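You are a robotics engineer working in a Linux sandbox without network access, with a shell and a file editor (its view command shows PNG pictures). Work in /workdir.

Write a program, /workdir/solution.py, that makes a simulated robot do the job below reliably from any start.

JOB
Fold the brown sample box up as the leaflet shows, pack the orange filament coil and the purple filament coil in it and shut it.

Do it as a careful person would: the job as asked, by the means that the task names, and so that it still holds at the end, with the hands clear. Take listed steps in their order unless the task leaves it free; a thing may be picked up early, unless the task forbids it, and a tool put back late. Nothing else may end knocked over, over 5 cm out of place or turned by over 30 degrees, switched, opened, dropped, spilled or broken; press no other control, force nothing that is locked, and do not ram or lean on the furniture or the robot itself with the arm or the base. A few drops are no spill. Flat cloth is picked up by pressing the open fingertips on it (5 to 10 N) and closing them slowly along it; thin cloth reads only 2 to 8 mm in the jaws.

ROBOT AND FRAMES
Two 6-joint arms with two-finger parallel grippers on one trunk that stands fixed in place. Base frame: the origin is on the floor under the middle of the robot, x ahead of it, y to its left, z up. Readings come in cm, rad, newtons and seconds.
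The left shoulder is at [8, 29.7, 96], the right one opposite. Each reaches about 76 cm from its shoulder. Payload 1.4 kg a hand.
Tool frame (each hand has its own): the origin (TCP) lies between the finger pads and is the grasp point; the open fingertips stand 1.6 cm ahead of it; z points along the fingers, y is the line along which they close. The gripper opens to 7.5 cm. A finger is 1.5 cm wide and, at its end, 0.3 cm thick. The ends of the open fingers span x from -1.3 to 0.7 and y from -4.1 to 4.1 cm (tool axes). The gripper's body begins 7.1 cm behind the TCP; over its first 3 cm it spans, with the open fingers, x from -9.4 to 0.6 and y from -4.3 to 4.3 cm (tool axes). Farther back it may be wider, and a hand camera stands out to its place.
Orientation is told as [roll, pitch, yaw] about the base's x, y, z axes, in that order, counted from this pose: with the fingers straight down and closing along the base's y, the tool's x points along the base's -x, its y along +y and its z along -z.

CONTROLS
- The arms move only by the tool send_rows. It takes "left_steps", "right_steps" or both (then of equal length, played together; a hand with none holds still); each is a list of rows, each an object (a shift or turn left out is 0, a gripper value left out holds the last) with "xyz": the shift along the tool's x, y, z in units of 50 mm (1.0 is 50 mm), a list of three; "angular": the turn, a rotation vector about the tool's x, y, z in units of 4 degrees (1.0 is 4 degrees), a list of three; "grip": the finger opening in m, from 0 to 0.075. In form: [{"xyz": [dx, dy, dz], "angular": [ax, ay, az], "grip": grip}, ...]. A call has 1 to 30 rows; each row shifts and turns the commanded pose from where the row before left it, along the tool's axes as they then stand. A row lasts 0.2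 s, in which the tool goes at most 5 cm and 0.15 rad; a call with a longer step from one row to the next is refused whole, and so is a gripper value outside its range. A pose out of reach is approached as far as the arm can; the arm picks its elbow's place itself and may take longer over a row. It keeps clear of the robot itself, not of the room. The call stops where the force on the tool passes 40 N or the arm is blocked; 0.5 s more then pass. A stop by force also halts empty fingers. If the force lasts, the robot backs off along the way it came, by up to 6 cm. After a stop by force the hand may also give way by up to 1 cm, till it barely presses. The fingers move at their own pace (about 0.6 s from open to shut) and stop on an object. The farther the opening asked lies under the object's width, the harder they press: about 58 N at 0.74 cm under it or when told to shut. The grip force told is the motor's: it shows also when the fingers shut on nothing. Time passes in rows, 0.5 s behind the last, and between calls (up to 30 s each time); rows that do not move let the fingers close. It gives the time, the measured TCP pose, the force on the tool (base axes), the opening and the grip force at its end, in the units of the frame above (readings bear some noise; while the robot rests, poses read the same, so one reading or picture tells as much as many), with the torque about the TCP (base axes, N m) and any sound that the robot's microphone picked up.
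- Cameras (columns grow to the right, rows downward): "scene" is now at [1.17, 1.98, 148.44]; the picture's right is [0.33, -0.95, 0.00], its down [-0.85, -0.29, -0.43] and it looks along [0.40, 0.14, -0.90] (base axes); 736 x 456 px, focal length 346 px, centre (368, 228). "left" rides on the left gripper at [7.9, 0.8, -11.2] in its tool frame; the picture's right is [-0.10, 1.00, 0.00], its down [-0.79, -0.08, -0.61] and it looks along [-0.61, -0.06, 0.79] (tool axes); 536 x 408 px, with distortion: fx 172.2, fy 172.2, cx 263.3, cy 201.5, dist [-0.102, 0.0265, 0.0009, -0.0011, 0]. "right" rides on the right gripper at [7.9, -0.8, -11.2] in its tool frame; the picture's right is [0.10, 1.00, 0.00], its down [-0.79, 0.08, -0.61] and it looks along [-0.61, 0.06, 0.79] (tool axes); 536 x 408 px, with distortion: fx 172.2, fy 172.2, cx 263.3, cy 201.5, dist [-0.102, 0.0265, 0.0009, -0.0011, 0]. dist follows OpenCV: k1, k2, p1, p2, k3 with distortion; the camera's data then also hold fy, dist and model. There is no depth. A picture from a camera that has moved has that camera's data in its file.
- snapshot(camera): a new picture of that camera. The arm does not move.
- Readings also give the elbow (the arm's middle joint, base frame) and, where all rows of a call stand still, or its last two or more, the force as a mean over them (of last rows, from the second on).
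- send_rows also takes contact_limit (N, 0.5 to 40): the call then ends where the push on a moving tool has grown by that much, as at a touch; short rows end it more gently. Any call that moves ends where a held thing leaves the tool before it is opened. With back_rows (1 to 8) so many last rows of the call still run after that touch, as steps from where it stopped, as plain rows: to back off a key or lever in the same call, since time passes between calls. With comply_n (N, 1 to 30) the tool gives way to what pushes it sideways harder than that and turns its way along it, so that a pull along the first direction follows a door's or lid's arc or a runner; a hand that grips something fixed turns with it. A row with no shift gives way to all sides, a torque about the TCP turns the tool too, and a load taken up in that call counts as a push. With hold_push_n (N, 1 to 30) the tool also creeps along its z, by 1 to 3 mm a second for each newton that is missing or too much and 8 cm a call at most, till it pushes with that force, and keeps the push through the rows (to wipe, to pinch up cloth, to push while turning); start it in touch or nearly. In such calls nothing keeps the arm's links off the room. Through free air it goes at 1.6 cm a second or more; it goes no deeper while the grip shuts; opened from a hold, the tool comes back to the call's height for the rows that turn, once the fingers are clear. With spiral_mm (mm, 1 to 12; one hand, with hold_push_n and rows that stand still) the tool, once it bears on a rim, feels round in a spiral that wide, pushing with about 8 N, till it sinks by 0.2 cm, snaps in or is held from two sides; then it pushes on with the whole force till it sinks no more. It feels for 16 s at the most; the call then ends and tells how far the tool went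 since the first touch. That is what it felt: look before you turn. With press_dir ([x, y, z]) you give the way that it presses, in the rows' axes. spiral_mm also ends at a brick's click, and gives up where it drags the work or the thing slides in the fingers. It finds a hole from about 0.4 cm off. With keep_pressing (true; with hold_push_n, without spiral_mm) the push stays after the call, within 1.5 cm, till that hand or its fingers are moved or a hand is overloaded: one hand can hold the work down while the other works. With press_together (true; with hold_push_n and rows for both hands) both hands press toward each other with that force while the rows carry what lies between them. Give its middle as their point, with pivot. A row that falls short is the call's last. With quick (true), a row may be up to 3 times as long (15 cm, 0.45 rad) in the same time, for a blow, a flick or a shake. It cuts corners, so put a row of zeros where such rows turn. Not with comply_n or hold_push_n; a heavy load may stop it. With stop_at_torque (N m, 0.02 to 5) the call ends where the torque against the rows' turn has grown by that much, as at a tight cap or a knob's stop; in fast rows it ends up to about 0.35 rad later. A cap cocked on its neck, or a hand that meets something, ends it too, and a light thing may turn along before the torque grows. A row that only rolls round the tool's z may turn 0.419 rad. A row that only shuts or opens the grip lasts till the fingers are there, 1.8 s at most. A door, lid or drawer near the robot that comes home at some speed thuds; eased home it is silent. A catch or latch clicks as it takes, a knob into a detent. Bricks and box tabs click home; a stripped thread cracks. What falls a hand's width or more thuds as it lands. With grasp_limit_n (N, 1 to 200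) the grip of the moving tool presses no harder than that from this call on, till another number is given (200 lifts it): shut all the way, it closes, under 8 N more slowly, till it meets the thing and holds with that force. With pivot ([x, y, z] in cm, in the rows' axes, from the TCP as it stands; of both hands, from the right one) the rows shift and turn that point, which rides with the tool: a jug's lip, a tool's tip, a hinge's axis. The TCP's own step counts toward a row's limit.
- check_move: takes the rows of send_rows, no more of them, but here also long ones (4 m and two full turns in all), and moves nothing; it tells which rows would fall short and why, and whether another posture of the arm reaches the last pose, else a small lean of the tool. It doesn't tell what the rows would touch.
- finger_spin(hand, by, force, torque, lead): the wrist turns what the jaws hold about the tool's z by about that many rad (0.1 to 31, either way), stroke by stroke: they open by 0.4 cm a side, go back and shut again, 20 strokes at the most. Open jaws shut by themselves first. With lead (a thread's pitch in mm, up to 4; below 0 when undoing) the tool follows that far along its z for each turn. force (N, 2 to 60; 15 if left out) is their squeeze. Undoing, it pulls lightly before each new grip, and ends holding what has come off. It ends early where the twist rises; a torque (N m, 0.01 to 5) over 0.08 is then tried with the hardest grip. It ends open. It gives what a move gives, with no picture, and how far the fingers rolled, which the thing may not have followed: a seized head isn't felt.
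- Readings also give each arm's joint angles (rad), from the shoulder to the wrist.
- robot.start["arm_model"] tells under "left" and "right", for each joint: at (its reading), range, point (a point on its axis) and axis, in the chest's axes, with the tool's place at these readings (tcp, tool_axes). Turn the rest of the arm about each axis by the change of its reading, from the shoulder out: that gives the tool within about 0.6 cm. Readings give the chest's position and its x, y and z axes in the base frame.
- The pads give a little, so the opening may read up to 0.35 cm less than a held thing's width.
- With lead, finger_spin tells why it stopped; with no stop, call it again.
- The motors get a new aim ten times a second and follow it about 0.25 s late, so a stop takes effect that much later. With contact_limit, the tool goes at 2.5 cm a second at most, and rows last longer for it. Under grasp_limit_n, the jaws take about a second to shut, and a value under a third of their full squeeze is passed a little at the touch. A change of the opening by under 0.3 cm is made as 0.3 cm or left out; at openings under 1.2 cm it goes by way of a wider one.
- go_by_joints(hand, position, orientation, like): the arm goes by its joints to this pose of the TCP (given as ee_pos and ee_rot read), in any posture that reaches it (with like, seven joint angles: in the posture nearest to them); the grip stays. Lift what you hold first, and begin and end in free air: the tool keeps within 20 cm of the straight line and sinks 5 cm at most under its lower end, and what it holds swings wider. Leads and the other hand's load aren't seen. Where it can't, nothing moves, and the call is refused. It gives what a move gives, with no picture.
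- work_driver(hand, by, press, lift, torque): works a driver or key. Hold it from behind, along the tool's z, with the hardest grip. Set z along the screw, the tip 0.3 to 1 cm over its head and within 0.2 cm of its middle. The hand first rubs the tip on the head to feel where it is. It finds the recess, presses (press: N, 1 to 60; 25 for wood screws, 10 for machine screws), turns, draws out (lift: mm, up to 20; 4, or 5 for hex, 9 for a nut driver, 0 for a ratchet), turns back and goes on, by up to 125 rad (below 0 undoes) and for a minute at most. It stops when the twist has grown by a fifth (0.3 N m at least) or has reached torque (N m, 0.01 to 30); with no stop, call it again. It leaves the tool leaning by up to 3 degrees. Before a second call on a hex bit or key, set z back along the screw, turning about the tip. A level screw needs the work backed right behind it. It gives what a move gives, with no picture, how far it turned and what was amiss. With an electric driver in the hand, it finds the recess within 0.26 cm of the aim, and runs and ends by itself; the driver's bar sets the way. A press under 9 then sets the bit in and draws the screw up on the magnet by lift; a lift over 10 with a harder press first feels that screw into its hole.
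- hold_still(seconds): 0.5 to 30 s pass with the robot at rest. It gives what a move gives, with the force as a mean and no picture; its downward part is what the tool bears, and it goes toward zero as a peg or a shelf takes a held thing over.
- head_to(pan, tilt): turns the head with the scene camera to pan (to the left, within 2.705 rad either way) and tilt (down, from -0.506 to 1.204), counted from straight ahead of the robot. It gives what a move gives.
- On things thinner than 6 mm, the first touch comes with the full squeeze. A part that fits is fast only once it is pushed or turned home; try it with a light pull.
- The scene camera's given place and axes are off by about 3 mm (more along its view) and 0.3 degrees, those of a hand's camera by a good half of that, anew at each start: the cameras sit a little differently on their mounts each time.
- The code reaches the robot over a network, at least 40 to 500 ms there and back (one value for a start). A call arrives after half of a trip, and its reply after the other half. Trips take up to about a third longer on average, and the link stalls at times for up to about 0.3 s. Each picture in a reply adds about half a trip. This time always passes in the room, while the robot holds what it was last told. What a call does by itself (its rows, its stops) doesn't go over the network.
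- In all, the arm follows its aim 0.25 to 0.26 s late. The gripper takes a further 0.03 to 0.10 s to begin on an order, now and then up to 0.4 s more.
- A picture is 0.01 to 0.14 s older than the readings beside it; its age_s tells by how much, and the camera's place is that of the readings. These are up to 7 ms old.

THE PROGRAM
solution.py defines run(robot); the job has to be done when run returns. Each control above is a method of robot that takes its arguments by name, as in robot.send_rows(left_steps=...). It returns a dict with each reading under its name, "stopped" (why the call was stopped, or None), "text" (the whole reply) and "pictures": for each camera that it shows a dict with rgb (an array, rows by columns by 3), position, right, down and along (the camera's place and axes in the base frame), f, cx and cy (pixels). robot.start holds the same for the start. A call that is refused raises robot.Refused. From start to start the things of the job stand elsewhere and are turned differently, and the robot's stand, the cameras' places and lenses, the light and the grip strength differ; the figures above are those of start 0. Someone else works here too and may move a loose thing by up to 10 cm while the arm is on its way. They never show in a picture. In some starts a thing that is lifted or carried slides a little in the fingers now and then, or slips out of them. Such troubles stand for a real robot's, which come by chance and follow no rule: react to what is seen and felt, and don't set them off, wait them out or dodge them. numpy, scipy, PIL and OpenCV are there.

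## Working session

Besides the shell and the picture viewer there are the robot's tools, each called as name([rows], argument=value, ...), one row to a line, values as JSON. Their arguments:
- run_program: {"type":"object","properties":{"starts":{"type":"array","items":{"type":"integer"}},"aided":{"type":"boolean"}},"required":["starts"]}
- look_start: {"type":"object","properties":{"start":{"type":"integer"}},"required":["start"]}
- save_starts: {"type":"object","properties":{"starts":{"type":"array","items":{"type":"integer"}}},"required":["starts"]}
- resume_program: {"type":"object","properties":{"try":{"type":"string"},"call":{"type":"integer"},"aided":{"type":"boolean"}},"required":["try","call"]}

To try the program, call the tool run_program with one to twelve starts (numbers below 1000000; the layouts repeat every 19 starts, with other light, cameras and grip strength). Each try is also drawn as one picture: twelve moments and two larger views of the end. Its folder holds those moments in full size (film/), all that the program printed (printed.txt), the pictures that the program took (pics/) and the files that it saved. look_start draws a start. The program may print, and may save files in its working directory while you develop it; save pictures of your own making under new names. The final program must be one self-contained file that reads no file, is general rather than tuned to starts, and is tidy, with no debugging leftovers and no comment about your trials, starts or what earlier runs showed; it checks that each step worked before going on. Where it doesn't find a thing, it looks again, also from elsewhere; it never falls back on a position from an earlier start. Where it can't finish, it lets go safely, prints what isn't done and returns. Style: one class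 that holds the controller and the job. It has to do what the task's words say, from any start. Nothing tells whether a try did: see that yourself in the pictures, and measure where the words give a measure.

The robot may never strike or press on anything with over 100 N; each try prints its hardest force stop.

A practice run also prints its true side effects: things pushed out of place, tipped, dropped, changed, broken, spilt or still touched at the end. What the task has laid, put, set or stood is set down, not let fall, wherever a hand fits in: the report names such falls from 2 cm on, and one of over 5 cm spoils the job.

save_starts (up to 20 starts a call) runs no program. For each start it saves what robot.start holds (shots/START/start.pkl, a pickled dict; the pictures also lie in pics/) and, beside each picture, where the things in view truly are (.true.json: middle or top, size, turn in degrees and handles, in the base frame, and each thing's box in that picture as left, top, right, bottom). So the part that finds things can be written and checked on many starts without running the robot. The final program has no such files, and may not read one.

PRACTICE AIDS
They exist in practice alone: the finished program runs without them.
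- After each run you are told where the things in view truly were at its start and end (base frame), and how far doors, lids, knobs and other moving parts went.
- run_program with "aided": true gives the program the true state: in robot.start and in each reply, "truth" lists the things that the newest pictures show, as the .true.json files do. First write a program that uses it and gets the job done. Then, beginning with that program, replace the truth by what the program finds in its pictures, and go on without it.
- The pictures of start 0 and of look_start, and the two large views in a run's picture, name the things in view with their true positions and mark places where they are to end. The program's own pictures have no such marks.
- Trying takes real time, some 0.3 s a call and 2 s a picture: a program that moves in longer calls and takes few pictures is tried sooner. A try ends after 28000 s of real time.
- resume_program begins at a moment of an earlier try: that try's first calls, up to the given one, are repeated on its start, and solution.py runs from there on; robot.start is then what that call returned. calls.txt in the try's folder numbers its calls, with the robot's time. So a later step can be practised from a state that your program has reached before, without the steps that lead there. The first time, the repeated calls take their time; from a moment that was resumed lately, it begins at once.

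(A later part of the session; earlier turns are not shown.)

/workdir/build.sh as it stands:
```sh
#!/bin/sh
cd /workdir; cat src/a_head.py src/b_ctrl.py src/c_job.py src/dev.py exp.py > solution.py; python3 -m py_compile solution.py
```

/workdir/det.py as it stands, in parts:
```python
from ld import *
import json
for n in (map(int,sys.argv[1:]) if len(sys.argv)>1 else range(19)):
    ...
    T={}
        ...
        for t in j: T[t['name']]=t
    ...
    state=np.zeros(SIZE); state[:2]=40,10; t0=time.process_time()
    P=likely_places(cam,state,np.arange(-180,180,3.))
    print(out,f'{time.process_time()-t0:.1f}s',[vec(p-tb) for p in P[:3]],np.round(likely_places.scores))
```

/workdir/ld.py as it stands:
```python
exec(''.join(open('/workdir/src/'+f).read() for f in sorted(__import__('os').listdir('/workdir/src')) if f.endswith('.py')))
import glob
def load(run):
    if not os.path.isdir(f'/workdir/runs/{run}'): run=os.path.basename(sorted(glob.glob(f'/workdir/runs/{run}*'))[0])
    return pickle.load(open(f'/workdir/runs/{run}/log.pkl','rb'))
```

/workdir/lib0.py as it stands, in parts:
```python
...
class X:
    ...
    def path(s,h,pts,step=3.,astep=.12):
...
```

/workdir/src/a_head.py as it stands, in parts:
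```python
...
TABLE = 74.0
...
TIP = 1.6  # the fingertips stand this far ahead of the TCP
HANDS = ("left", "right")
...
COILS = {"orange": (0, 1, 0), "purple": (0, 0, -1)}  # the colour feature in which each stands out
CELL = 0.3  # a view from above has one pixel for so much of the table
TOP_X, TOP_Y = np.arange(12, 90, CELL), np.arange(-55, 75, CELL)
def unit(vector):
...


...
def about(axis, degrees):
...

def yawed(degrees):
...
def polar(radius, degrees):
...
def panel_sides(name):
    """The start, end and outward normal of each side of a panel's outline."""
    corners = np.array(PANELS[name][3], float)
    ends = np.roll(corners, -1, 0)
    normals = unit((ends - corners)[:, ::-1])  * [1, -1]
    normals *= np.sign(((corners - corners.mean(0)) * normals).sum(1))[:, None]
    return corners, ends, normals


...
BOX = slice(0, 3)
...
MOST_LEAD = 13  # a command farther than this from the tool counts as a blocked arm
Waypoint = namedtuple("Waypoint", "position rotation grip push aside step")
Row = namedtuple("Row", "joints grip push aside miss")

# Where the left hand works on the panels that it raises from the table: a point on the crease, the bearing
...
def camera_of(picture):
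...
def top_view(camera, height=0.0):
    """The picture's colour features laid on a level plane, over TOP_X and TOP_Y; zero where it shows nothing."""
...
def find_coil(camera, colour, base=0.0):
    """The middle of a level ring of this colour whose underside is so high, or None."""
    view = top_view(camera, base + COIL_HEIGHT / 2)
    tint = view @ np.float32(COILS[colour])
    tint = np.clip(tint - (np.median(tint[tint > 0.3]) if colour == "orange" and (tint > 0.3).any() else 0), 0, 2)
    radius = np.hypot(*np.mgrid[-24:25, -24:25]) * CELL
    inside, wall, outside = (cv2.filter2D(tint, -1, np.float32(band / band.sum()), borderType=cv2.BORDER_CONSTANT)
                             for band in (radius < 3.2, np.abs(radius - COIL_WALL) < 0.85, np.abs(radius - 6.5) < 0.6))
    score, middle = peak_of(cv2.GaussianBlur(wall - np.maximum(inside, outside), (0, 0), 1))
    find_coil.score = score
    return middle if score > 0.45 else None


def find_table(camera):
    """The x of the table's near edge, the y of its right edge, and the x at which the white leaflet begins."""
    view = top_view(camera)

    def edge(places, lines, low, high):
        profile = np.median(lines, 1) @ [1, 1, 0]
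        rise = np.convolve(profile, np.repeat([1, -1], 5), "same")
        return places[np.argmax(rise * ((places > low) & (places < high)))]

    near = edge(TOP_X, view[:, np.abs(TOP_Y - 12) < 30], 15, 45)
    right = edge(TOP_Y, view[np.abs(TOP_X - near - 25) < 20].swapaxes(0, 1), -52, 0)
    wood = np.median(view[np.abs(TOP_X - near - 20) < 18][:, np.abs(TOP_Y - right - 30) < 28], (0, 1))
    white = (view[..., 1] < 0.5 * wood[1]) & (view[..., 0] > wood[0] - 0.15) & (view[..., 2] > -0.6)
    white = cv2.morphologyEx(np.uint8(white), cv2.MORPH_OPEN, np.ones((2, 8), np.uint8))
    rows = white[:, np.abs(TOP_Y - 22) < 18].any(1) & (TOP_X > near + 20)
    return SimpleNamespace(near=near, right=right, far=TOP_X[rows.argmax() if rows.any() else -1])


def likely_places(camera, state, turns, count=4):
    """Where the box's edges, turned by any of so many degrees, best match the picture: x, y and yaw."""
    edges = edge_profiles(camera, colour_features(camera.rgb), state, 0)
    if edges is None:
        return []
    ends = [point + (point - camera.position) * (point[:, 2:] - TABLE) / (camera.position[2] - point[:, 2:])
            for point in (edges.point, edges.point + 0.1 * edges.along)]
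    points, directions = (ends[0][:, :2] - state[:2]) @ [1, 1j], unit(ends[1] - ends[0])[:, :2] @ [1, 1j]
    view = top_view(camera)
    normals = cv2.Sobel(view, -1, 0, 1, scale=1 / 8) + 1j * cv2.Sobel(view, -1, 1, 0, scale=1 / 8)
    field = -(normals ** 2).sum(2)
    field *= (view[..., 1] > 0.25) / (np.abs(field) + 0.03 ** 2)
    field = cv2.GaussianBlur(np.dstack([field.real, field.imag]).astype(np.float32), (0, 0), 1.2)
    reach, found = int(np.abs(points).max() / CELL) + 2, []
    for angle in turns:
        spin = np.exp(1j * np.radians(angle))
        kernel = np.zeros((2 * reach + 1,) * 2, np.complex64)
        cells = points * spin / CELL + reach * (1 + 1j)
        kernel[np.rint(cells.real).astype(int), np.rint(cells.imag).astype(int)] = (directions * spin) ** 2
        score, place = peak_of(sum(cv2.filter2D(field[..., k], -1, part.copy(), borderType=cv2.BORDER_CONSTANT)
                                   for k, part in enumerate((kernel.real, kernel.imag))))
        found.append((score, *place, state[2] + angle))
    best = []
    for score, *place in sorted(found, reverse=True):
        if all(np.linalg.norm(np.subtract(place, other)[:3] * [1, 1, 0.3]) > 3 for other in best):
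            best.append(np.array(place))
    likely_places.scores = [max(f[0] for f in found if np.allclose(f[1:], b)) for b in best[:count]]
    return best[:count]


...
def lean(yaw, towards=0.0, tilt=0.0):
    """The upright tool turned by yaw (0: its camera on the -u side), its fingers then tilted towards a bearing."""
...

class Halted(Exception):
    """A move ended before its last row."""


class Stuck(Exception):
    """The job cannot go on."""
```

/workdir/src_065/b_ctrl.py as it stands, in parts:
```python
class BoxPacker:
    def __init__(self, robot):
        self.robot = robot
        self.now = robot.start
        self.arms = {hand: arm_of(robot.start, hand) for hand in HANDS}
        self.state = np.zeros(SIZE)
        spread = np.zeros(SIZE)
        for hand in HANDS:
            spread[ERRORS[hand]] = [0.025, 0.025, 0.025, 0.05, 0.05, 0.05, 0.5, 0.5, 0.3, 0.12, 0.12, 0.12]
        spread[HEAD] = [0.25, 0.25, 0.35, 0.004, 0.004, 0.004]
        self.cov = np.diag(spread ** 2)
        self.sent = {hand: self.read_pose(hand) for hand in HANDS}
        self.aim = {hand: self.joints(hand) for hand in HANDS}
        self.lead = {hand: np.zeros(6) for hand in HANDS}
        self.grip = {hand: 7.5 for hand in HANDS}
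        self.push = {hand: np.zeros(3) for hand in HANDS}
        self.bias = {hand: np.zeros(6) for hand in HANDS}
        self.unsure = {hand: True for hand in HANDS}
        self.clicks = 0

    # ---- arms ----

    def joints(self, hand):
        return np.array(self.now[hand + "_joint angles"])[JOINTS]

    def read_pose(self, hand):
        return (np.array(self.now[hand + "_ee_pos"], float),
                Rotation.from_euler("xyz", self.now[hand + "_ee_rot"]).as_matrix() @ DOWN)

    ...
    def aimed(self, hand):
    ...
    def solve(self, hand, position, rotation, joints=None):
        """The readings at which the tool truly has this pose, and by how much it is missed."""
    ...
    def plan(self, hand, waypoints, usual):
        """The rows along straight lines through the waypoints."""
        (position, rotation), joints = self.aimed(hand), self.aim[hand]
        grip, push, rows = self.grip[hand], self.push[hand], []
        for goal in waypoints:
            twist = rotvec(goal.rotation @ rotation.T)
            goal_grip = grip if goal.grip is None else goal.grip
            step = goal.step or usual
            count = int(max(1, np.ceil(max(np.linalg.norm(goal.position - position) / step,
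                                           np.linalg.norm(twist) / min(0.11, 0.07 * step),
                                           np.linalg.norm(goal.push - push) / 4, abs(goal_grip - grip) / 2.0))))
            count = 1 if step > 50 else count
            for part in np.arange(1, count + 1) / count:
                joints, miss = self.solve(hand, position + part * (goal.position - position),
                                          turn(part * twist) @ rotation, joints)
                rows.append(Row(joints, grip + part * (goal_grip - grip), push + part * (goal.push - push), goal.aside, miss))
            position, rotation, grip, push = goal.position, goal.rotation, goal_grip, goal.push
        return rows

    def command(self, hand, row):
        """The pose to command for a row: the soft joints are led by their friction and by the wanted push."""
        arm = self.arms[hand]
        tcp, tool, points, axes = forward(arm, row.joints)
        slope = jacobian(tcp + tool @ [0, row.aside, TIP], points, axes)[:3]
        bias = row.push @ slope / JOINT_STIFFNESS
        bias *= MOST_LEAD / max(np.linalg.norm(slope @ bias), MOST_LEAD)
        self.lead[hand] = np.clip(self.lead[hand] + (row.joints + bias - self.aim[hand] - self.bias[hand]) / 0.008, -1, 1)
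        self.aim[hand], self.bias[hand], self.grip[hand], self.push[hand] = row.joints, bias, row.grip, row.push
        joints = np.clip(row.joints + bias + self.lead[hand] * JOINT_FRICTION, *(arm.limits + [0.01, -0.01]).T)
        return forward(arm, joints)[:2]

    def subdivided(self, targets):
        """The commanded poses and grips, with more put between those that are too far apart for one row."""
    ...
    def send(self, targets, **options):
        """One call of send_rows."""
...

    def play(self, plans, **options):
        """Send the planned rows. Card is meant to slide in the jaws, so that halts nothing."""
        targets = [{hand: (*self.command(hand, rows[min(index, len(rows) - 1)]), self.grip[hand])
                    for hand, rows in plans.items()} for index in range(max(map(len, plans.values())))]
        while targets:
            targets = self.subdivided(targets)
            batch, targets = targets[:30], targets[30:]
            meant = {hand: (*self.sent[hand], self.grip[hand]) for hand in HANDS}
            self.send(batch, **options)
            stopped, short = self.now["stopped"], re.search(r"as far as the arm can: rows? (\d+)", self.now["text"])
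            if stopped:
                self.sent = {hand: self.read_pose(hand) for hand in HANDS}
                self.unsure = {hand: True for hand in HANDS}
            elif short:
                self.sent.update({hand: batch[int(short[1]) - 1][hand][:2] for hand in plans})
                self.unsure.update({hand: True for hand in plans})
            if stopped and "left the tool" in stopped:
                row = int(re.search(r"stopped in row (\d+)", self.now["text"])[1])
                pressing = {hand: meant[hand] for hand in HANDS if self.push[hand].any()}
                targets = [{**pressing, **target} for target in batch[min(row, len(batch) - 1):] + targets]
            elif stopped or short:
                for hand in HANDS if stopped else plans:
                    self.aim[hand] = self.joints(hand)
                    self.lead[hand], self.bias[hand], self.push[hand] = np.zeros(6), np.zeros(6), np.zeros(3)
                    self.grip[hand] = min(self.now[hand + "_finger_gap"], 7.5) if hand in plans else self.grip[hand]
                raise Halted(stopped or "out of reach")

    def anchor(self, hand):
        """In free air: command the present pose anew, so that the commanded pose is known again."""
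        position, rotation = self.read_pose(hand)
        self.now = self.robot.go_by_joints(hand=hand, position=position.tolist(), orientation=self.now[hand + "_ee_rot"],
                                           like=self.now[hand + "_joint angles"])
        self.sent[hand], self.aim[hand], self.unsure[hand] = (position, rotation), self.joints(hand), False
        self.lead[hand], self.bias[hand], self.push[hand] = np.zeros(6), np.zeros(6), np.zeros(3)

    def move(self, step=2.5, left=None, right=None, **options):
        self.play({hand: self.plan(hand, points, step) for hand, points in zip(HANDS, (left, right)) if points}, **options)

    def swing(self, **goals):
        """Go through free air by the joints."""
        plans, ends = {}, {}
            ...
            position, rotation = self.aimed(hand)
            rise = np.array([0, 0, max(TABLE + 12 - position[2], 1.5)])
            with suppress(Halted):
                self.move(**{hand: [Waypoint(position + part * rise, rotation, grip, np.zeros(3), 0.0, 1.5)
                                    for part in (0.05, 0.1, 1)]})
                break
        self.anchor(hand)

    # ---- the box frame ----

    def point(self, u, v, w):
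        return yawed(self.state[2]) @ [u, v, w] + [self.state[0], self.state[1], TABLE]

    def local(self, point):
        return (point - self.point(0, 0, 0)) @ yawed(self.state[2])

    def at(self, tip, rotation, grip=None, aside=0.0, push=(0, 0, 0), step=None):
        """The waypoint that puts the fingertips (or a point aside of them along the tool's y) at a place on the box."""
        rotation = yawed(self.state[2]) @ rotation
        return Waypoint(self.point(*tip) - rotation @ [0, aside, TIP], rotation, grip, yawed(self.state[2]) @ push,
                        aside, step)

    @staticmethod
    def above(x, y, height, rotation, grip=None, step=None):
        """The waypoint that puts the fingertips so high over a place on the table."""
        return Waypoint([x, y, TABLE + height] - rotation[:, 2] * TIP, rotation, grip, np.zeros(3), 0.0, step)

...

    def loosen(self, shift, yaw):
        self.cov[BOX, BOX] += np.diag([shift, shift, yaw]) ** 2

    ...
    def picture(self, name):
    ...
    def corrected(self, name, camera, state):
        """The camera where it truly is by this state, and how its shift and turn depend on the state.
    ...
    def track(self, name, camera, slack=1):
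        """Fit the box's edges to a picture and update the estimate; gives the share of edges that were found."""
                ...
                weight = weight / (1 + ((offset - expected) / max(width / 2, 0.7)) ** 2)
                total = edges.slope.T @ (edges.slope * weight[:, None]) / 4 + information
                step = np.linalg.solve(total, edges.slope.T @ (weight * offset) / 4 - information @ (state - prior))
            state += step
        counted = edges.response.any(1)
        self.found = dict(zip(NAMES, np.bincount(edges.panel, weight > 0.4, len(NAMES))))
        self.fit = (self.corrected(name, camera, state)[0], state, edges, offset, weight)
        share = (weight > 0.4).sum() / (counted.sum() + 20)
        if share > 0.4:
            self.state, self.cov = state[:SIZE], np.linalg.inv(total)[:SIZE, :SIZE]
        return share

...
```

```bash
cd /workdir && cat > det2.py <<'E'
from ld import *
for n in (2,5,9,13,14,15,6,16):
    st=pickle.load(open(f'shots/{n}/start.pkl','rb')); cam=camera_of(st['pictures']['scene'])
    v=top_view(cam); L=v[:,np.abs(TOP_Y-12)<30]
    print(n)
    for k in range(3): print('  ',np.percentile(L[...,k],70,axis=1)[10:110:5])
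    L=v[np.abs(TOP_X-52)<15]
    for k in range(2): print('  y',np.percentile(L[...,k],70,axis=0)[50:170:6])
E
python3 det2.py
```

```text
2
   [4.43 4.4  4.37 4.75 4.68 4.63 4.62 4.57 4.55 4.56 5.05 5.11 5.08 5.06 5.04 5.05 5.04 5.03 4.99 4.95]
   [-0.07 -0.08 -0.08  0.38  0.39  0.43  0.47  0.48  0.51  0.61  1.11  1.07  1.02  0.85  0.79  0.81  0.81  0.81  0.8   0.8 ]
   [-0.04 -0.04 -0.04  0.06  0.07  0.07  0.08  0.07  0.08  0.1   0.26  0.26  0.24  0.19  0.14  0.15  0.14  0.14  0.14  0.13]
  y [4.39 4.33 3.86 3.97 4.08 5.12 5.1  4.82 4.81 5.09 4.41 4.41 5.05 4.88 4.9  5.01 4.93 4.93 4.89 4.86]
  y [ 0.16 -0.    0.06  0.16  0.7   1.09  0.86  1.03  1.15  1.12  0.33  0.9   0.99  1.32  1.29  0.97  0.97  1.04  1.    1.15]
5
   [4.34 4.32 4.31 4.68 4.63 4.61 4.61 4.63 4.66 4.72 4.98 5.09 5.08 5.07 5.06 5.06 5.06 5.05 5.06 5.05]
   [0.18 0.18 0.17 0.6  0.64 0.66 0.7  0.71 0.74 0.85 1.4  1.28 1.24 1.2  1.21 1.14 1.09 1.13 1.06 1.05]
   [-0.    0.   -0.    0.09  0.1   0.1   0.11  0.12  0.11  0.13  0.3   0.29  0.28  0.27  0.26  0.24  0.23  0.23  0.2   0.19]
  y [4.78 4.82 4.78 4.76 5.2  5.22 5.28 5.34 5.16 5.11 5.07 5.14 5.17 5.12 5.18 5.27 5.28 5.2  5.18 5.11]
  y [0.87 0.85 0.86 0.86 1.22 1.25 1.03 0.91 1.33 1.28 1.32 1.27 1.31 1.46 1.41 1.08 1.05 1.34 1.35 1.37]
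9
   [4.8  4.79 4.78 5.06 5.05 5.04 5.02 5.48 5.48 5.49 5.49 5.49 5.48 5.48 5.45 5.44 5.44 5.43 5.43 5.43]
   [0.25 0.25 0.25 0.67 0.7  0.72 1.   0.85 0.83 0.82 0.84 0.83 0.81 0.85 0.86 0.94 1.01 1.05 1.06 1.13]
   [-0.06 -0.06 -0.06  0.02  0.03  0.03  0.09  0.53  0.55  0.52  0.56  0.55  0.53  0.54  0.52  0.63  0.6   0.61  0.6   0.61]
  y [5.11 5.1  5.11 5.12 5.1  5.08 5.14 5.13 5.12 5.1  5.13 5.11 5.11 5.46 5.44 5.49 5.47 5.39 5.38 5.39]
  y [1.03 1.02 1.01 1.   1.   0.97 0.95 0.96 0.96 0.93 0.9  0.88 0.91 0.8  0.93 0.9  0.89 1.25 1.36 1.39]
13
   [4.34 4.3  4.28 4.58 4.56 4.53 4.47 4.42 4.4  4.38 4.51 4.59 4.62 4.79 5.13 5.1  5.09 5.03 4.99 4.92]
   [0.05 0.04 0.04 0.33 0.39 0.39 0.42 0.45 0.48 0.5  0.58 0.63 0.69 0.95 0.99 1.02 0.99 0.98 0.95 0.95]
   [ 0.   -0.   -0.    0.08  0.09  0.09  0.09  0.1   0.1   0.11  0.12  0.13  0.13  0.21  0.27  0.28  0.26  0.26  0.26  0.25]
  y [4.63 4.62 4.65 4.68 4.64 4.62 4.61 5.03 5.05 5.14 5.21 5.   5.   4.95 5.02 5.04 4.91 4.99 5.04 5.1 ]
  y [0.77 0.76 0.72 0.69 0.7  0.7  0.65 1.03 1.2  0.96 0.85 1.6  1.41 1.46 1.18 1.26 1.45 1.41 1.1  1.03]
14
   [4.31 4.28 4.27 4.51 4.48 4.45 4.39 4.39 4.4  4.43 4.46 4.6  4.75 4.8  5.13 5.09 5.04 4.97 4.93 4.92]
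   [0.23 0.22 0.22 0.68 0.71 0.72 0.74 0.76 0.83 0.85 0.87 0.92 1.07 1.33 1.16 1.17 1.15 1.14 1.14 1.14]
   [-0.06 -0.06 -0.06  0.04  0.04  0.04  0.04  0.05  0.06  0.06  0.07  0.08  0.09  0.22  0.19  0.2   0.17  0.15  0.14  0.13]
  y [4.68 4.71 4.73 4.69 5.07 5.1  5.17 5.25 5.08 5.1  5.07 5.13 5.08 4.96 5.   5.11 5.13 5.02 4.98 5.  ]
  y [0.93 0.89 0.88 0.88 1.23 1.38 1.15 0.99 1.37 1.37 1.38 1.15 1.32 1.66 1.6  1.34 1.27 1.64 1.66 1.63]
15
   [3.99 4.   4.   4.59 4.56 4.53 4.51 4.52 4.48 4.49 4.52 4.55 4.55 4.52 4.87 4.83 4.81 4.81 4.8  4.75]
   [0.14 0.14 0.13 0.52 0.54 0.55 0.58 0.6  0.62 0.64 0.65 0.66 0.68 1.33 1.25 1.27 1.21 1.23 1.14 1.09]
   [0.01 0.01 0.   0.11 0.11 0.12 0.12 0.12 0.12 0.12 0.13 0.13 0.13 0.31 0.28 0.29 0.28 0.26 0.22 0.21]
  y [4.57 4.59 4.58 4.61 4.65 4.62 4.6  5.03 5.04 5.11 5.15 4.94 4.77 4.79 4.77 4.8  4.82 4.95 4.98 5.  ]
  y [0.84 0.84 0.85 0.8  0.79 0.78 0.77 1.24 1.31 1.06 0.99 1.6  1.37 1.32 1.23 1.28 1.34 1.3  1.15 1.1 ]
6
   [4.2  4.18 4.17 4.73 4.8  4.82 4.86 4.9  4.92 4.92 4.92 4.93 4.92 4.94 4.93 4.95 4.96 4.94 4.91 4.9 ]
   [-0.12 -0.11 -0.12  0.53  0.72  0.73  0.74  0.75  0.75  0.75  0.76  0.74  0.75  0.73  0.76  0.89  1.02  1.08  1.19  1.18]
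   [-0.04 -0.04 -0.04  0.08  0.13  0.11  0.12  0.13  0.13  0.14  0.15  0.15  0.14  0.14  0.15  0.18  0.23  0.25  0.26  0.24]
  y [4.42 4.42 4.47 4.5  4.48 4.44 4.42 5.12 5.05 5.07 5.14 4.97 4.93 4.96 4.96 4.98 4.92 4.92 5.02 5.01]
  y [0.71 0.7  0.67 0.67 0.69 0.65 0.64 0.98 1.04 0.85 0.86 1.11 1.14 1.04 1.02 1.06 1.23 1.15 0.85 0.91]
16
   [4.35 4.33 4.31 4.31 4.54 4.56 4.59 4.8  5.13 5.08 5.05 4.99 4.99 4.99 5.01 5.01 5.03 5.02 5.03 5.03]
   [-0.03 -0.04 -0.05  0.03  0.4   0.43  0.53  1.07  0.91  0.83  0.82  0.8   0.8   0.81  0.8   0.79  0.78  0.77  0.77  0.77]
   [-0.02 -0.02 -0.02 -0.01  0.09  0.09  0.1   0.25  0.23  0.2   0.2   0.19  0.19  0.2   0.19  0.17  0.16  0.16  0.16  0.17]
  y [4.67 4.68 4.67 4.71 4.73 4.71 4.69 5.14 5.11 5.21 5.28 5.12 5.09 5.1  5.13 5.14 5.1  5.1  5.19 5.2 ]
  y [0.66 0.65 0.64 0.6  0.58 0.58 0.57 1.02 1.04 0.81 0.74 1.05 1.08 1.01 0.98 0.95 1.19 1.19 0.85 0.84]
```

```bash
cd /workdir && python3 - <<'E'
s=open('src/a_head.py').read()
a=s.index("    def edge(places, lines, low, high):"); b=s.index("    wood = np.median(view[np.abs(TOP_X - near - 20)")
s=s[:a]+'''    def edge(places, lines, inside):
        profile = np.percentile(lines @ [1, 0.3, 0.5], 70, axis=1)
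        on_table = profile > np.median(profile[np.abs(places - inside) < 6]) - 0.27
        return places[np.cumsum(np.where(on_table, 1, -1)[places < inside]).argmin()]

    near = edge(TOP_X, view[:, np.abs(TOP_Y - 12) < 30], 44)
    right = edge(TOP_Y, view[np.abs(TOP_X - near - 25) < 20].swapaxes(0, 1), -8)
'''+s[b:]
open('src/a_head.py','w').write(s)
E
sed -i 's/np.arange(-180,180,3.))/np.arange(-45,45,3.))/' det.py; python3 det.py | cut -c1-32 | paste - - - ; grep -h " see " runs/06[3-5]*/trace.txt | awk '{print $3, int($5*20)/20}' | sort | uniq -c | awk '{printf "%s %s:%s  ", $2,$3,$1}'; echo; python3 tr.py 065_start12 0 400 | grep -E "see|^[A-Z]{4}" | cut -c1-110 | paste - - | cut -c1-200
```

```text
0 near 20 right -18 far 60 o 1.2	1 near 20 right -33 far 56 o 1.4	2 near 29 right -33 far 63 o 1.1
3 near 21 right -33 far 51 o 1.4	4 near 20 right -18 far 54 o 1.4	5 near 29 right -33 far 68 o 1.3
6 near 21 right -28 far 52 o 1.4	7 near 20 right -34 far 56 o 1.4	8 near 29 right -33 far 69 o 1.2
9 near 25 right -18 far 63 o 1.1	10 near 30 right -28 far 68 o 1.	11 near 20 right -33 far 56 o 1.
12 near 20 right -28 far 58 o 1.	13 near 34 right -28 far 73 o 1.	14 near 33 right -33 far 73 o 1.
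15 near 34 right -28 far 73 o 1.	16 near 25 right -28 far 64 o 1.	17 near 29 right -33 far 62 o 1.
18 near 19 right -29 far 53 o 1.		
left 0.4:1  left 0.45:3  left 0.5:5  left 0.55:16  left 0.6:32  left 0.65:53  left 0.7:46  left 0.75:28  left 0.8:12  right 0.45:1  right 0.5:2  right 0.55:5  right 0.6:8  right 0.65:13  right 0.7:13  right 0.75:9  right 0.8:13  right 0.85:1  scene 0.45:1  scene 0.55:1  scene 0.65:1  
#5 see l 0.81 err(0.0,0.0,0.0)	#7 see l 0.72 err(0.0,0.0,0.0)
#10 see r 0.69 err(0.0,0.0,-0.1)	#12 see r 0.65 err(0.0,0.0,-0.1)
#14 see l 0.75 err(0.0,0.0,-0.2)	#15 see r 0.74 err(0.0,0.0,-0.1)
#19 see l 0.75 err(0.0,-0.1,-0.3)	#23 see l 0.65 err(0.0,0.0,0.1)
#27 see l 0.69 err(-0.2,-0.1,0.0) inner:13/18	#31 see l 0.65 err(-0.2,-0.1,-0.2)
#37 see l 0.66 err(-0.1,-0.2,0.1)	#43 see l 0.66 err(-0.1,-0.1,0.4)
CREASED 44	#47 see l 0.64 err(0.0,0.0,0.0)
#51 see l 0.68 err(0.1,-0.1,-0.2)	#55 see l 0.65 err(0.0,-0.1,-0.2)
TEXT stopped in row 9 (left hand): the force on the tool passed its limit at 40 N (the readings are from after	#59 see l 0.70 err(0.0,-0.1,-0.1)
#64 see l 0.70 err(-0.1,0.2,0.2)	#69 see l 0.70 err(-0.2,0.0,-0.3)
#74 see r 0.73 err(0.0,0.0,-0.2)	#82 see l 0.75 err(-0.1,0.1,-0.3)
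#85 see l 0.69 err(0.0,0.0,-0.1)	#89 see l 0.61 err(0.1,0.1,0.4)
#93 see l 0.66 err(-0.1,0.1,0.3)	#98 see l 0.60 err(-0.1,0.0,0.0)
#102 see r 0.73 err(0.0,0.0,-0.1)	#112 see l 0.49 err(0.2,0.0,-0.3)
SIDES 112	#115 see r 0.70 err(0.0,0.0,0.1)
#119 see l 0.58 err(0.2,0.1,0.0)	#123 see l 0.72 err(-0.1,0.2,0.0)
#125 see l 0.73 err(0.0,0.3,0.1)	#129 see l 0.75 err(-0.1,0.1,0.1)   box(37.5,16.2,1.1) tilt1
#131 see l 0.60 err(-0.1,0.1,0.0)   box(37.5,16.1,1.1) tilt1	#135 see l 0.65 err(-0.2,-0.2,-0.2)
#140 see l 0.80 err(0.1,-0.1,-0.1)	#144 see r 0.57 err(0.2,-0.2,0.2)
#148 see r 0.61 err(0.1,-0.1,-0.3)	EARS 148
#152 see l 0.74 err(-0.2,0.0,0.1)	#156 see r 0.57 err(-0.2,-0.1,0.0)
LIFTED 159	#161 see r 0.70 err(0.0,-0.1,-0.4)
RAISED 163	#165 see l 0.61 err(0.0,0.0,0.0) top:9/4 inner:54/59 EnF:78/94 EfF:76/95
TEXT stopped in row 3 (right hand): the held thing left the tool; CMD=MEAS	TEXT heard: click, click
LOCK 185 2	#187 see l 0.48 err(0.4,-0.1,-0.2) top:90/80 inner:90/101 EnB:70/64  box(38.0,8.8,3.5) tilt4
#192 see l 0.46 err(-0.2,0.2,0.2)   box(38.2,8.6,3.4) tilt4	TUCKED 201
#204 see l 0.70 err(0.2,0.1,0.0) EfB:97/102	#208 see l 0.71 err(0.0,0.0,-0.3)
#212 see l 0.74 err(0.0,-0.1,-0.3)	#217 see l 0.74 err(-0.3,-0.1,-0.3)
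#221 see l 0.78 err(0.0,0.0,-0.2)	#225 see l 0.75 err(0.1,-0.1,-0.5) Wn:14/20
#229 see l 0.74 err(0.0,-0.2,-0.3)	#234 see l 0.69 err(0.0,-0.1,0.0)
#239 see l 0.67 err(-0.1,-0.1,-0.1) Wn:97/90	#243 see l 0.67 err(0.0,0.0,-0.2)
#247 see l 0.57 err(0.0,0.0,0.4) Wf:15/20	#251 see l 0.66 err(-0.1,0.0,0.0)
#256 see l 0.59 err(-0.3,0.0,-0.2)	#261 see l 0.61 err(0.0,0.0,-0.1)
WINGS 262	#264 see l 0.72 err(0.0,0.0,0.2)
#268 see l 0.62 err(-0.2,-0.2,-0.3)	#269 see l 0.65 err(-0.2,-0.1,-0.3)
#271 see l 0.77 err(0.0,0.0,0.0)	#273 see r 0.75 err(0.0,0.0,0.0)
#279 see l 0.77 err(0.0,0.0,0.0) lid:0/12	#284 see r 0.61 err(0.0,0.0,0.0)
BACK 284	#290 see r 0.64 err(0.0,0.0,0.1)
#298 see r 0.67 err(0.0,0.0,0.1)	PACKED 300
#302 see r 0.65 err(0.0,0.0,-0.2)	#313 see r 0.62 err(-0.2,-0.2,-0.1) flap:66/71
GUIDE 313	#321 see r 0.55 err(-0.3,-0.1,-0.6) lid:76/85
TUCKEDFLAP 321	#330 see s 0.68 err(-0.1,0.1,0.2) lid:85/94 flap:93/86
```

```bash
cd /workdir && cat feas.py | head -20; cat > f7.py <<'E'
from ld import *
st=pickle.load(open('shots/0/start.pkl','rb'))
class R: start=st
b=BoxPacker(R)
for c in [(25,-18),(22,-26),(27,-16),(29,-26),(34,-10),(32,1),(32,10),(49,-15),(54,-21),(58,1),(61,-4),(62,-16),(65,-22),(66,-15),(68,-10),(72,-10),(76,-10),(66,4)]:
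    c=np.array(c,float); bearing=np.degrees(np.arctan2(c[1]+30,c[0]-6)); wall=c-polar(4.55,bearing+90); out=[]
    for pitch in (0,15,25,35,45,55):
        rot=lean(bearing)@about([0,1,0],-pitch)
        r=[b.solve('right',*b.above(*wall,h,rot)[:2]) for h in (0.4,9)]
        out.append(f'{pitch}:{r[0][1]:.1f}/{r[1][1]:.1f}')
    print(c,f'{np.hypot(c[0]-6,c[1]+30):.0f}',*out)
b.state[:3]=38,6,0
for pitch in (15,25,35,45): print(pitch,[round(b.solve('right',*b.at((0,-3.9,h),lean(0)@about([0,1,0],-pitch))[:2])[1],1) for h in (.6,11)])
E
python3 f7.py; grep -E "^#(28[5-9]|29|300)" runs/065_start12/trace.txt | cut -c1-75; python3 - <<'E'
exec(open('/workdir/ld.py').read())
log=load('065_start12')
for e in log:
    if e['n'] in (287,295,296,297,299): print(e['n'],e['call'],e['reply'].get('right_ee_rot'),e['reply'].get('right_grip_force'))
E
```

```text
exec(open('/workdir/ld.py').read())
class Fake:
    Refused=Exception
    def __init__(s,n=18): s.start=pickle.load(open(f'/workdir/shots/{n}/start.pkl','rb'))
def mk(n=18):
    b=BoxPacker(Fake(n)); return b
def miss(b,h,wp,j=None):
    j=np.array([0,.6,1.2,1.0,1.57,0]) if j is None else j
    return b.solve(h,wp.position,wp.rotation,j)
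if __name__=='__main__':
    b=mk(); print(b.arms['left'].limits.T, b.aim)
    for h in HANDS:
      for yaw in (-90,90):
        print(h,yaw,'max tilt toward -x with tips at w=3; rows y, cols x=26..50')
        for y in (-10,0,10,20,30,45):
            row=[]
            for x in range(26,52,4):
                b.state[:3]=x,y,0; best=-9; j=b.aim[h]
                for t in range(0,80,5):
                    j,m=miss(b,h,b.at((0,0,3),lean(yaw,180,t)),j)
[ 25. -18.] 22 0:0.0/0.0 15:0.0/0.0 25:0.0/0.0 35:0.0/0.0 45:1.6/0.0 55:3.3/1.5
[ 22. -26.] 16 0:0.0/0.0 15:0.0/0.0 25:0.2/0.0 35:2.0/0.0 45:3.5/0.6 55:3.7/2.0
[ 27. -16.] 25 0:0.0/0.0 15:0.0/0.0 25:0.0/0.0 35:0.0/0.0 45:0.4/0.0 55:2.1/0.8
[ 29. -26.] 23 0:0.0/0.0 15:0.0/0.0 25:0.0/0.0 35:0.0/0.0 45:1.2/0.0 55:2.9/1.3
[ 34. -10.] 34 0:0.0/0.0 15:0.0/0.0 25:0.0/0.0 35:0.0/0.0 45:0.0/0.0 55:0.0/0.0
[32.  1.] 40 0:0.0/0.0 15:0.0/0.0 25:0.0/0.0 35:0.0/0.0 45:0.0/0.0 55:0.0/0.0
[32. 10.] 48 0:0.0/0.2 15:0.0/0.0 25:0.0/0.0 35:0.0/0.0 45:0.0/0.0 55:0.0/0.0
[ 49. -15.] 46 0:0.0/0.0 15:0.0/0.0 25:0.0/0.0 35:0.0/0.0 45:0.0/0.0 55:0.0/0.0
[ 54. -21.] 49 0:0.1/1.5 15:0.0/0.0 25:0.0/0.0 35:0.0/0.0 45:0.0/0.0 55:0.0/0.0
[58.  1.] 61 0:5.2/12.9 15:2.2/2.8 25:0.3/0.8 35:0.0/0.0 45:0.0/0.0 55:0.0/0.0
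[61. -4.] 61 0:5.4/13.2 15:2.4/2.9 25:0.4/0.9 35:0.0/0.0 45:0.0/0.0 55:0.0/0.0
[ 62. -16.] 58 0:4.0/10.2 15:1.0/1.6 25:0.0/0.0 35:0.0/0.0 45:0.0/0.0 55:0.0/0.0
[ 65. -22.] 60 0:4.8/11.9 15:1.8/2.4 25:0.0/0.4 35:0.0/0.0 45:0.0/0.0 55:0.0/0.0
[ 66. -15.] 62 0:16.4/14.2 15:2.8/3.4 25:0.8/1.4 35:0.0/0.0 45:0.0/0.0 55:0.0/0.0
[ 68. -10.] 65 0:19.5/17.4 15:4.3/4.8 25:2.4/2.8 35:0.4/0.8 45:0.0/0.0 55:0.0/0.0
[ 72. -10.] 69 0:23.1/21.2 15:6.1/6.5 25:4.2/4.6 35:2.3/2.6 45:0.4/0.7 55:0.0/0.0
[ 76. -10.] 73 0:11.0/24.9 15:8.1/8.4 25:6.2/6.4 35:4.3/4.5 45:2.5/2.6 55:0.7/0.7
[66.  4.] 69 0:9.1/21.2 15:6.1/6.5 25:4.2/4.6 35:2.3/2.6 45:0.4/0.7 55:0.0/0.0
15 [np.float64(0.0), np.float64(0.0)]
25 [np.float64(0.0), np.float64(0.0)]
35 [np.float64(0.0), np.float64(0.0)]
45 [np.float64(0.0), np.float64(0.0)]
#29 t=58 L(-2.0,-14.2,0.3) d(0.3,0.2,-0.1) F(-1,-2,22) g4.8 inner=64 | box(
#285 t=661 R(-4.7,-32.1,8.0) d(0.2,0.1,0) F(4,0,0) g5.5 front=90 top=78 inn
#286 t=663 R(-4.7,-32.2,0.4) d(-0.2,-0.1,-0.1) F(0,-1,5) g5.5 front=90 top=
#287 t=666 R(-4.7,-32.2,0.4) d(-0.1,-0.1,-0.2) F(0,-1,8) g1.8 front=90 top=
#288 t=668 R(-4.7,-32.2,11.0) d(0.1,-0.1,0) F(0,-2,-3) g1.8 front=90 top=78
#289 t=672 R(0,-3.8,11.0) d(-0.8,-0.6,-0.4) F(-5,-6,-2) g1.8 front=90 top=7
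#290 see right share 0.64 (0.1s) est front=90 top=78 inner=101 back=32 flap
#291 t=674 R(0,-3.9,0.7) d(-0.1,0.3,0.1) F(0,0,1) g1.8 front=90 top=78 inne
#292 t=677 R(0,-3.7,10.0) d(-0.3,-0.2,-0.5) F(0,-1,-3) g2.6 front=90 top=78
#293 t=680 R(24.4,-27.4,7.9) d(0.6,-0.5,0.4) F(-12,-1,0) g5.5 front=90? top
#294 t=682 R(24.6,-27.3,0.4) d(0.5,-0.5,0.5) F(0,0,2) g5.5 front=90 top=78 
#295 t=686 R(24.6,-27.3,0.4) d(0.6,-0.4,0.5) F(-1,0,3) g1.6 front=90 top=78
#296 t=688 R(24.6,-27.3,11.0) d(-0.1,-0.5,-1.1) F(2,0,-2) g1.6 front=90 top
#297 t=691 R(0,-3.8,11.0) d(-0.1,0.1,-0.8) F(5,6,-1) g1.6 front=90 top=78 i
#298 see right share 0.67 (0.1s) est front=90 top=78 inner=101 back=32 flap
#299 t=693 R(0,-3.9,2.4) d(0,0.4,0.6) F(-1,0,7) g1.6 front=90 top=78 inner=
#300 t=697 R(0,-3.7,10.0) d(-0.4,-0.3,-0.7) F(-1,-1,-3) g2.7 front=90 top=7
287 send_rows [0.015, -0.302, 0.341] 24.5
295 send_rows [0.021, -0.503, 0.258] 23.5
296 send_rows [0.028, -0.462, 0.256] 23.2
297 send_rows [0.042, -0.424, 0.024] 22.5
299 send_rows [0.056, -0.447, 0.0] 23.5
```

```bash
cd /workdir && python3 - <<'E'
s=open('src/a_head.py').read()
s=s.replace('''Waypoint = namedtuple("Waypoint", "position rotation grip push aside step")
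Row = namedtuple("Row", "joints grip push aside miss")
''','''MOST_MISSED = 4  # a move that falls short of its poses by more than this in all is halted
ONE_ROW = 99  # a step so long that a waypoint takes a single row
NO_PUSH, TIPS, PALM = np.zeros(3), np.array([0, 0, TIP]), np.array([0.6, 0, -7.1])
Waypoint = namedtuple("Waypoint", "position rotation grip push contact step")  # contact: where the push acts on the tool
Row = namedtuple("Row", "joints grip push contact miss")
''')
s=s.replace('''class Halted(Exception):
    """A move ended before its last row."""''','''class Halted(Exception):
    """A step ended early and has to be tried again."""''')
s=s.replace('''    find_coil.score = score
''','').replace('''    likely_places.scores = [max(f[0] for f in found if np.allclose(f[1:], b)) for b in best[:count]]
''','')
s=s.replace("normals = unit((ends - corners)[:, ::-1])  * [1, -1]","normals = unit((ends - corners)[:, ::-1]) * [1, -1]")
open('src/a_head.py','w').write(s)

s=open('src/b_ctrl.py').read()
s=s.replace('''        self.aim = {hand: self.joints(hand) for hand in HANDS}
        self.lead''','''        self.meant = {}
        self.aim = {hand: self.joints(hand) for hand in HANDS}
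        self.lead''')
s=s.replace('''        self.push = {hand: np.zeros(3) for hand in HANDS}''','''        self.push = {hand: NO_PUSH for hand in HANDS}''')
s=s.replace('''        self.clicks = 0
''','''        self.clicks = 0
        self.wary = True
        self.table = None
        self.coils = {}
''',1)
s=s.replace("count = 1 if step > 50 else count","count = 1 if step == ONE_ROW else count")
s=s.replace('''                rows.append(Row(joints, grip + part * (goal_grip - grip), push + part * (goal.push - push), goal.aside, miss))''',
'''                rows.append(Row(joints, grip + part * (goal_grip - grip), push + part * (goal.push - push),
                                goal.contact, miss))''')
s=s.replace("tcp + tool @ [0, row.aside, TIP], points","tcp + tool @ row.contact, points")
a=s.index("    def play(self, plans"); b=s.index("    # ---- the box frame ----")
s=s[:a]+'''    def play(self, plans, **options):
        """Send the planned rows. Card that slides in the jaws, or a pose missed by a little, halts nothing."""
        targets = [{hand: (*self.command(hand, rows[min(index, len(rows) - 1)]), self.grip[hand])
                    for hand, rows in plans.items()} for index in range(max(map(len, plans.values())))]
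        self.meant.update(targets[-1])
        missed = 0.0
        while targets:
            eased = {hand: meant for hand, meant in self.meant.items()
                     if self.push[hand].any() and np.linalg.norm(meant[0] - self.sent[hand][0]) > 0.05}
            targets = self.subdivided([{**eased, **target} for target in targets])
            batch, targets = targets[:30], targets[30:]
            self.send(batch, **options)
            stopped, text = self.now["stopped"], self.now["text"]
            short = re.search(r"as far as the arm can: rows? (\\d+)(?:.*?short by ([\\d.]+) cm and ([\\d.]+) rad)?", text)
            if stopped:
                row = re.search(r"stopped in row (\\d+)", text)
                targets = batch[min(int(row[1]) if row else 0, len(batch) - 1):] + targets
                self.sent = {hand: self.read_pose(hand) for hand in HANDS}
                self.unsure = {hand: True for hand in HANDS}
                missed += 0.4 if "left the tool" in stopped else np.inf
            elif short:
                targets = batch[int(short[1]):] + targets
                self.sent.update({hand: target[:2] for hand, target in batch[int(short[1]) - 1].items()})
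                self.unsure.update({hand: True for hand in batch[0]})
                missed += float(short[2] or 1) + 5 * float(short[3] or 0)
            if missed > MOST_MISSED:
                for hand in plans:
                    self.forget(hand)
                    self.grip[hand] = min(self.gap(hand), 7.5) if self.grip[hand] else 0.0
                raise Halted(stopped or "a pose is out of reach")

    def forget(self, hand):
        """Plan on from where the hand is."""
        self.aim[hand] = self.joints(hand)
        self.lead[hand], self.bias[hand], self.push[hand] = np.zeros(6), np.zeros(6), NO_PUSH

    def anchor(self, hand):
        """In free air: command the present pose anew, so that the commanded pose is known again."""
        position, rotation = self.read_pose(hand)
        with suppress(self.robot.Refused):
            self.now = self.robot.go_by_joints(hand=hand, position=position.tolist(), like=self.now[hand + "_joint angles"],
                                               orientation=self.now[hand + "_ee_rot"])
            self.sent[hand], self.unsure[hand] = (position, rotation), False
            self.forget(hand)

    def move(self, step=2.5, left=None, right=None, **options):
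        self.play({hand: self.plan(hand, path, step) for hand, path in zip(HANDS, (left, right)) if path}, **options)

    def insist(self, **paths):
        """Move; after a halt, go on to the end of the paths with less push."""
        for _ in range(3):
            with suppress(Halted):
                return self.move(**paths)
            paths = {hand: [path[-1]._replace(push=0.7 * path[-1].push, step=1)] for hand, path in paths.items()}
        raise Halted("the hand is blocked")

    def swing(self, **goals):
        """Go through free air by the joints."""
        plans, ends = {}, {}
        for hand, goal in goals.items():
            if self.unsure[hand]:
                self.anchor(hand)
            ends[hand] = self.solve(hand, goal.position, goal.rotation)
        count = int(max(np.abs(joints - self.aim[hand]).max() for hand, (joints, _) in ends.items()) / 0.08) + 2
        for hand, (joints, miss) in ends.items():
            grip = self.grip[hand] if goals[hand].grip is None else goals[hand].grip
            plans[hand] = [Row(self.aim[hand] + part * (joints - self.aim[hand]), grip, NO_PUSH, TIPS, miss)
                           for part in np.arange(1, count + 1) / count]
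        self.play(plans)

    def wait(self, seconds):
        self.now = self.robot.hold_still(seconds=seconds)

    def back_off(self, hand, height=12):
        """Let go and rise into free air; shut, empty fingers stay shut."""
        grip = 7.5 if self.gap(hand) > EMPTY else 0.0
        for _ in range(3):
            position, rotation = self.aimed(hand)
            rise = np.array([0, 0, TABLE + height - position[2]])
            with suppress(Halted):
                if rise[2] > 1:
                    self.move(**{hand: [Waypoint(position + part * rise, rotation, grip, NO_PUSH, TIPS, 1.5)
                                        for part in (0.02, 0.05, 0.1, 1)]})
                break
        if self.unsure[hand]:
            self.anchor(hand)

    def check_grasp(self, hand, least=EMPTY, most=1.3):
        if not least < self.gap(hand) < most:
            raise Halted("the jaws do not hold what they should")

'''+s[b:]
s=s.replace('''    def read_pose(self, hand):''','''    def gap(self, hand):
        return self.now[hand + "_finger_gap"]

    def read_pose(self, hand):''')
s=s.replace('''        rotation = yawed(self.state[2]) @ rotation
        return Waypoint(self.point(*tip) - rotation @ [0, aside, TIP], rotation, grip, yawed(self.state[2]) @ push,
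                        aside, step)''','''        yaw, contact = yawed(self.state[2]), np.array([0, aside, TIP])
        return Waypoint(self.point(*tip) - yaw @ rotation @ contact, yaw @ rotation, grip, yaw @ push, contact, step)''')
s=s.replace('''    def above(x, y, height, rotation, grip=None, step=None):''','''    def above(x, y, height, rotation, grip=None, step=None, press=0.0):''')
s=s.replace('''rotation[:, 2] * TIP, rotation, grip, np.zeros(3), 0.0, step)''','''rotation @ TIPS, rotation, grip, np.array([0, 0, -press]), TIPS, step)''')
s=s.replace('''    def loosen(self, shift, yaw):''','''    def off_place(self, place):
        """How far the box is from this x, y and yaw."""
        return np.linalg.norm((self.state[BOX] - place) * [1, 1, 0.4])

    def loosen(self, shift, yaw):''')
s=s.replace("        if share > 0.4:\n","        if share > FOUND:\n")
s+='''
    def look(self, hand):
        """See the box from that hand, and halt the step if it is not about where it was."""
        camera = self.picture(hand)
        if self.track(hand, camera) <= FOUND:
            self.loosen(1.5, 4)
            if self.track(hand, camera) <= FOUND and self.wary:
                raise Halted("the box is not where it was")

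    def rectified(self, name, camera):
        return self.corrected(name, camera, np.r_[self.state, np.zeros(6)])[0]

    def park(self, *hands):
        for hand in hands:
            self.back_off(hand, 17)
        self.swing(**{hand: self.above(*PARKED[hand], 20, lean(0) @ about([0, 1, 0], -15)) for hand in hands})

    def overviews(self):
        """Pictures from the head, turned one way after the other."""
        for pan, tilt in HEAD_TURNS:
            if np.abs(np.subtract(self.now["head pan, tilt"], (pan, tilt))).max() > 0.03:
                self.now = self.robot.head_to(pan=pan, tilt=tilt)
            yield self.picture("scene")

    def locate(self, turns):
        """With the hands out of the way, search the table for the box, turned by any of so many degrees."""
        self.park(*HANDS)
        state, cov = self.state, self.cov.copy()
        cov[BOX, :] = cov[:, BOX] = 0
        cov[BOX, BOX] = np.diag([1.0, 1.0, 2.5]) ** 2
        for camera in self.overviews():
            fits = [(FOUND, state, cov)]
            for place in likely_places(self.rectified("scene", camera), state, turns):
                self.state, self.cov = np.r_[place, state[BOX.stop:]], cov.copy()
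                fits.append((self.track("scene", camera), self.state, self.cov))
            share, self.state, self.cov = max(fits, key=lambda fit: fit[0])
            if share > FOUND:
                return self.rectified("scene", camera)
        raise Stuck("the box cannot be found")

    def find_coils(self, *colours):
        """Search the table for these coils."""
        missing = set(colours)
        self.park("right")
        for camera in self.overviews():
            for colour in list(missing):
                middle = find_coil(self.rectified("scene", camera), colour)
                if middle is not None:
                    self.coils[colour] = middle
                    missing.remove(colour)
            if not missing:
                return
            self.park("left")
        raise Stuck("a coil cannot be found")
'''
open('src/b_ctrl.py','w').write(s)
s=open('src/a_head.py').read()
s=s.replace('''CELL = 0.3 ''','''EMPTY = 0.12  # jaws that read less hold no card
FOUND = 0.4  # a picture shows the box if this share of its edges is found
PARKED = {"left": (27, 46), "right": (27, -40)}
HEAD_TURNS = ((0.15, 1.12), (0.55, 1.0), (-0.3, 1.0))
CELL = 0.3 ''')
open('src/a_head.py','w').write(s)
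E
python3 -c "
import pickle
st=pickle.load(open('/workdir/shots/0/start.pkl','rb')); print([k for k in st]); print(st.get('head pan, tilt'))
exec(open('/workdir/ld.py').read())
log=load('065_start12'); print([k for k in log[5]['reply']],log[5]['call']); print([k for k in log[4]['reply']],log[4]['call'])
"
```

```text
['stopped', 'text', 'clock', 'left_ee_pos', 'left_ee_rot', 'left_contact_force', 'left_wrist_torque', 'left_finger_gap', 'left_grip_force', 'left_joint angles', 'left_elbow', 'right_ee_pos', 'right_ee_rot', 'right_contact_force', 'right_wrist_torque', 'right_finger_gap', 'right_grip_force', 'right_joint angles', 'right_elbow', 'chest position', 'chest axes', 'head pan, tilt', 'pictures', 'arm_model']
[0.33, 1.129]
['stopped', 'text', 'taken', 'truth', 'pictures'] snapshot
['stopped', 'text', 'clock', 'left_ee_pos', 'left_ee_rot', 'left_contact_force', 'left_wrist_torque', 'left_finger_gap', 'left_grip_force', 'left_joint angles', 'left_elbow', 'right_ee_pos', 'right_ee_rot', 'right_contact_force', 'right_wrist_torque', 'right_finger_gap', 'right_grip_force', 'right_joint angles', 'right_elbow', "left joints allow a turn about the tool's z of", 'chest position', 'chest axes', 'head pan, tilt', 'truth', 'pictures'] send_rows
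```

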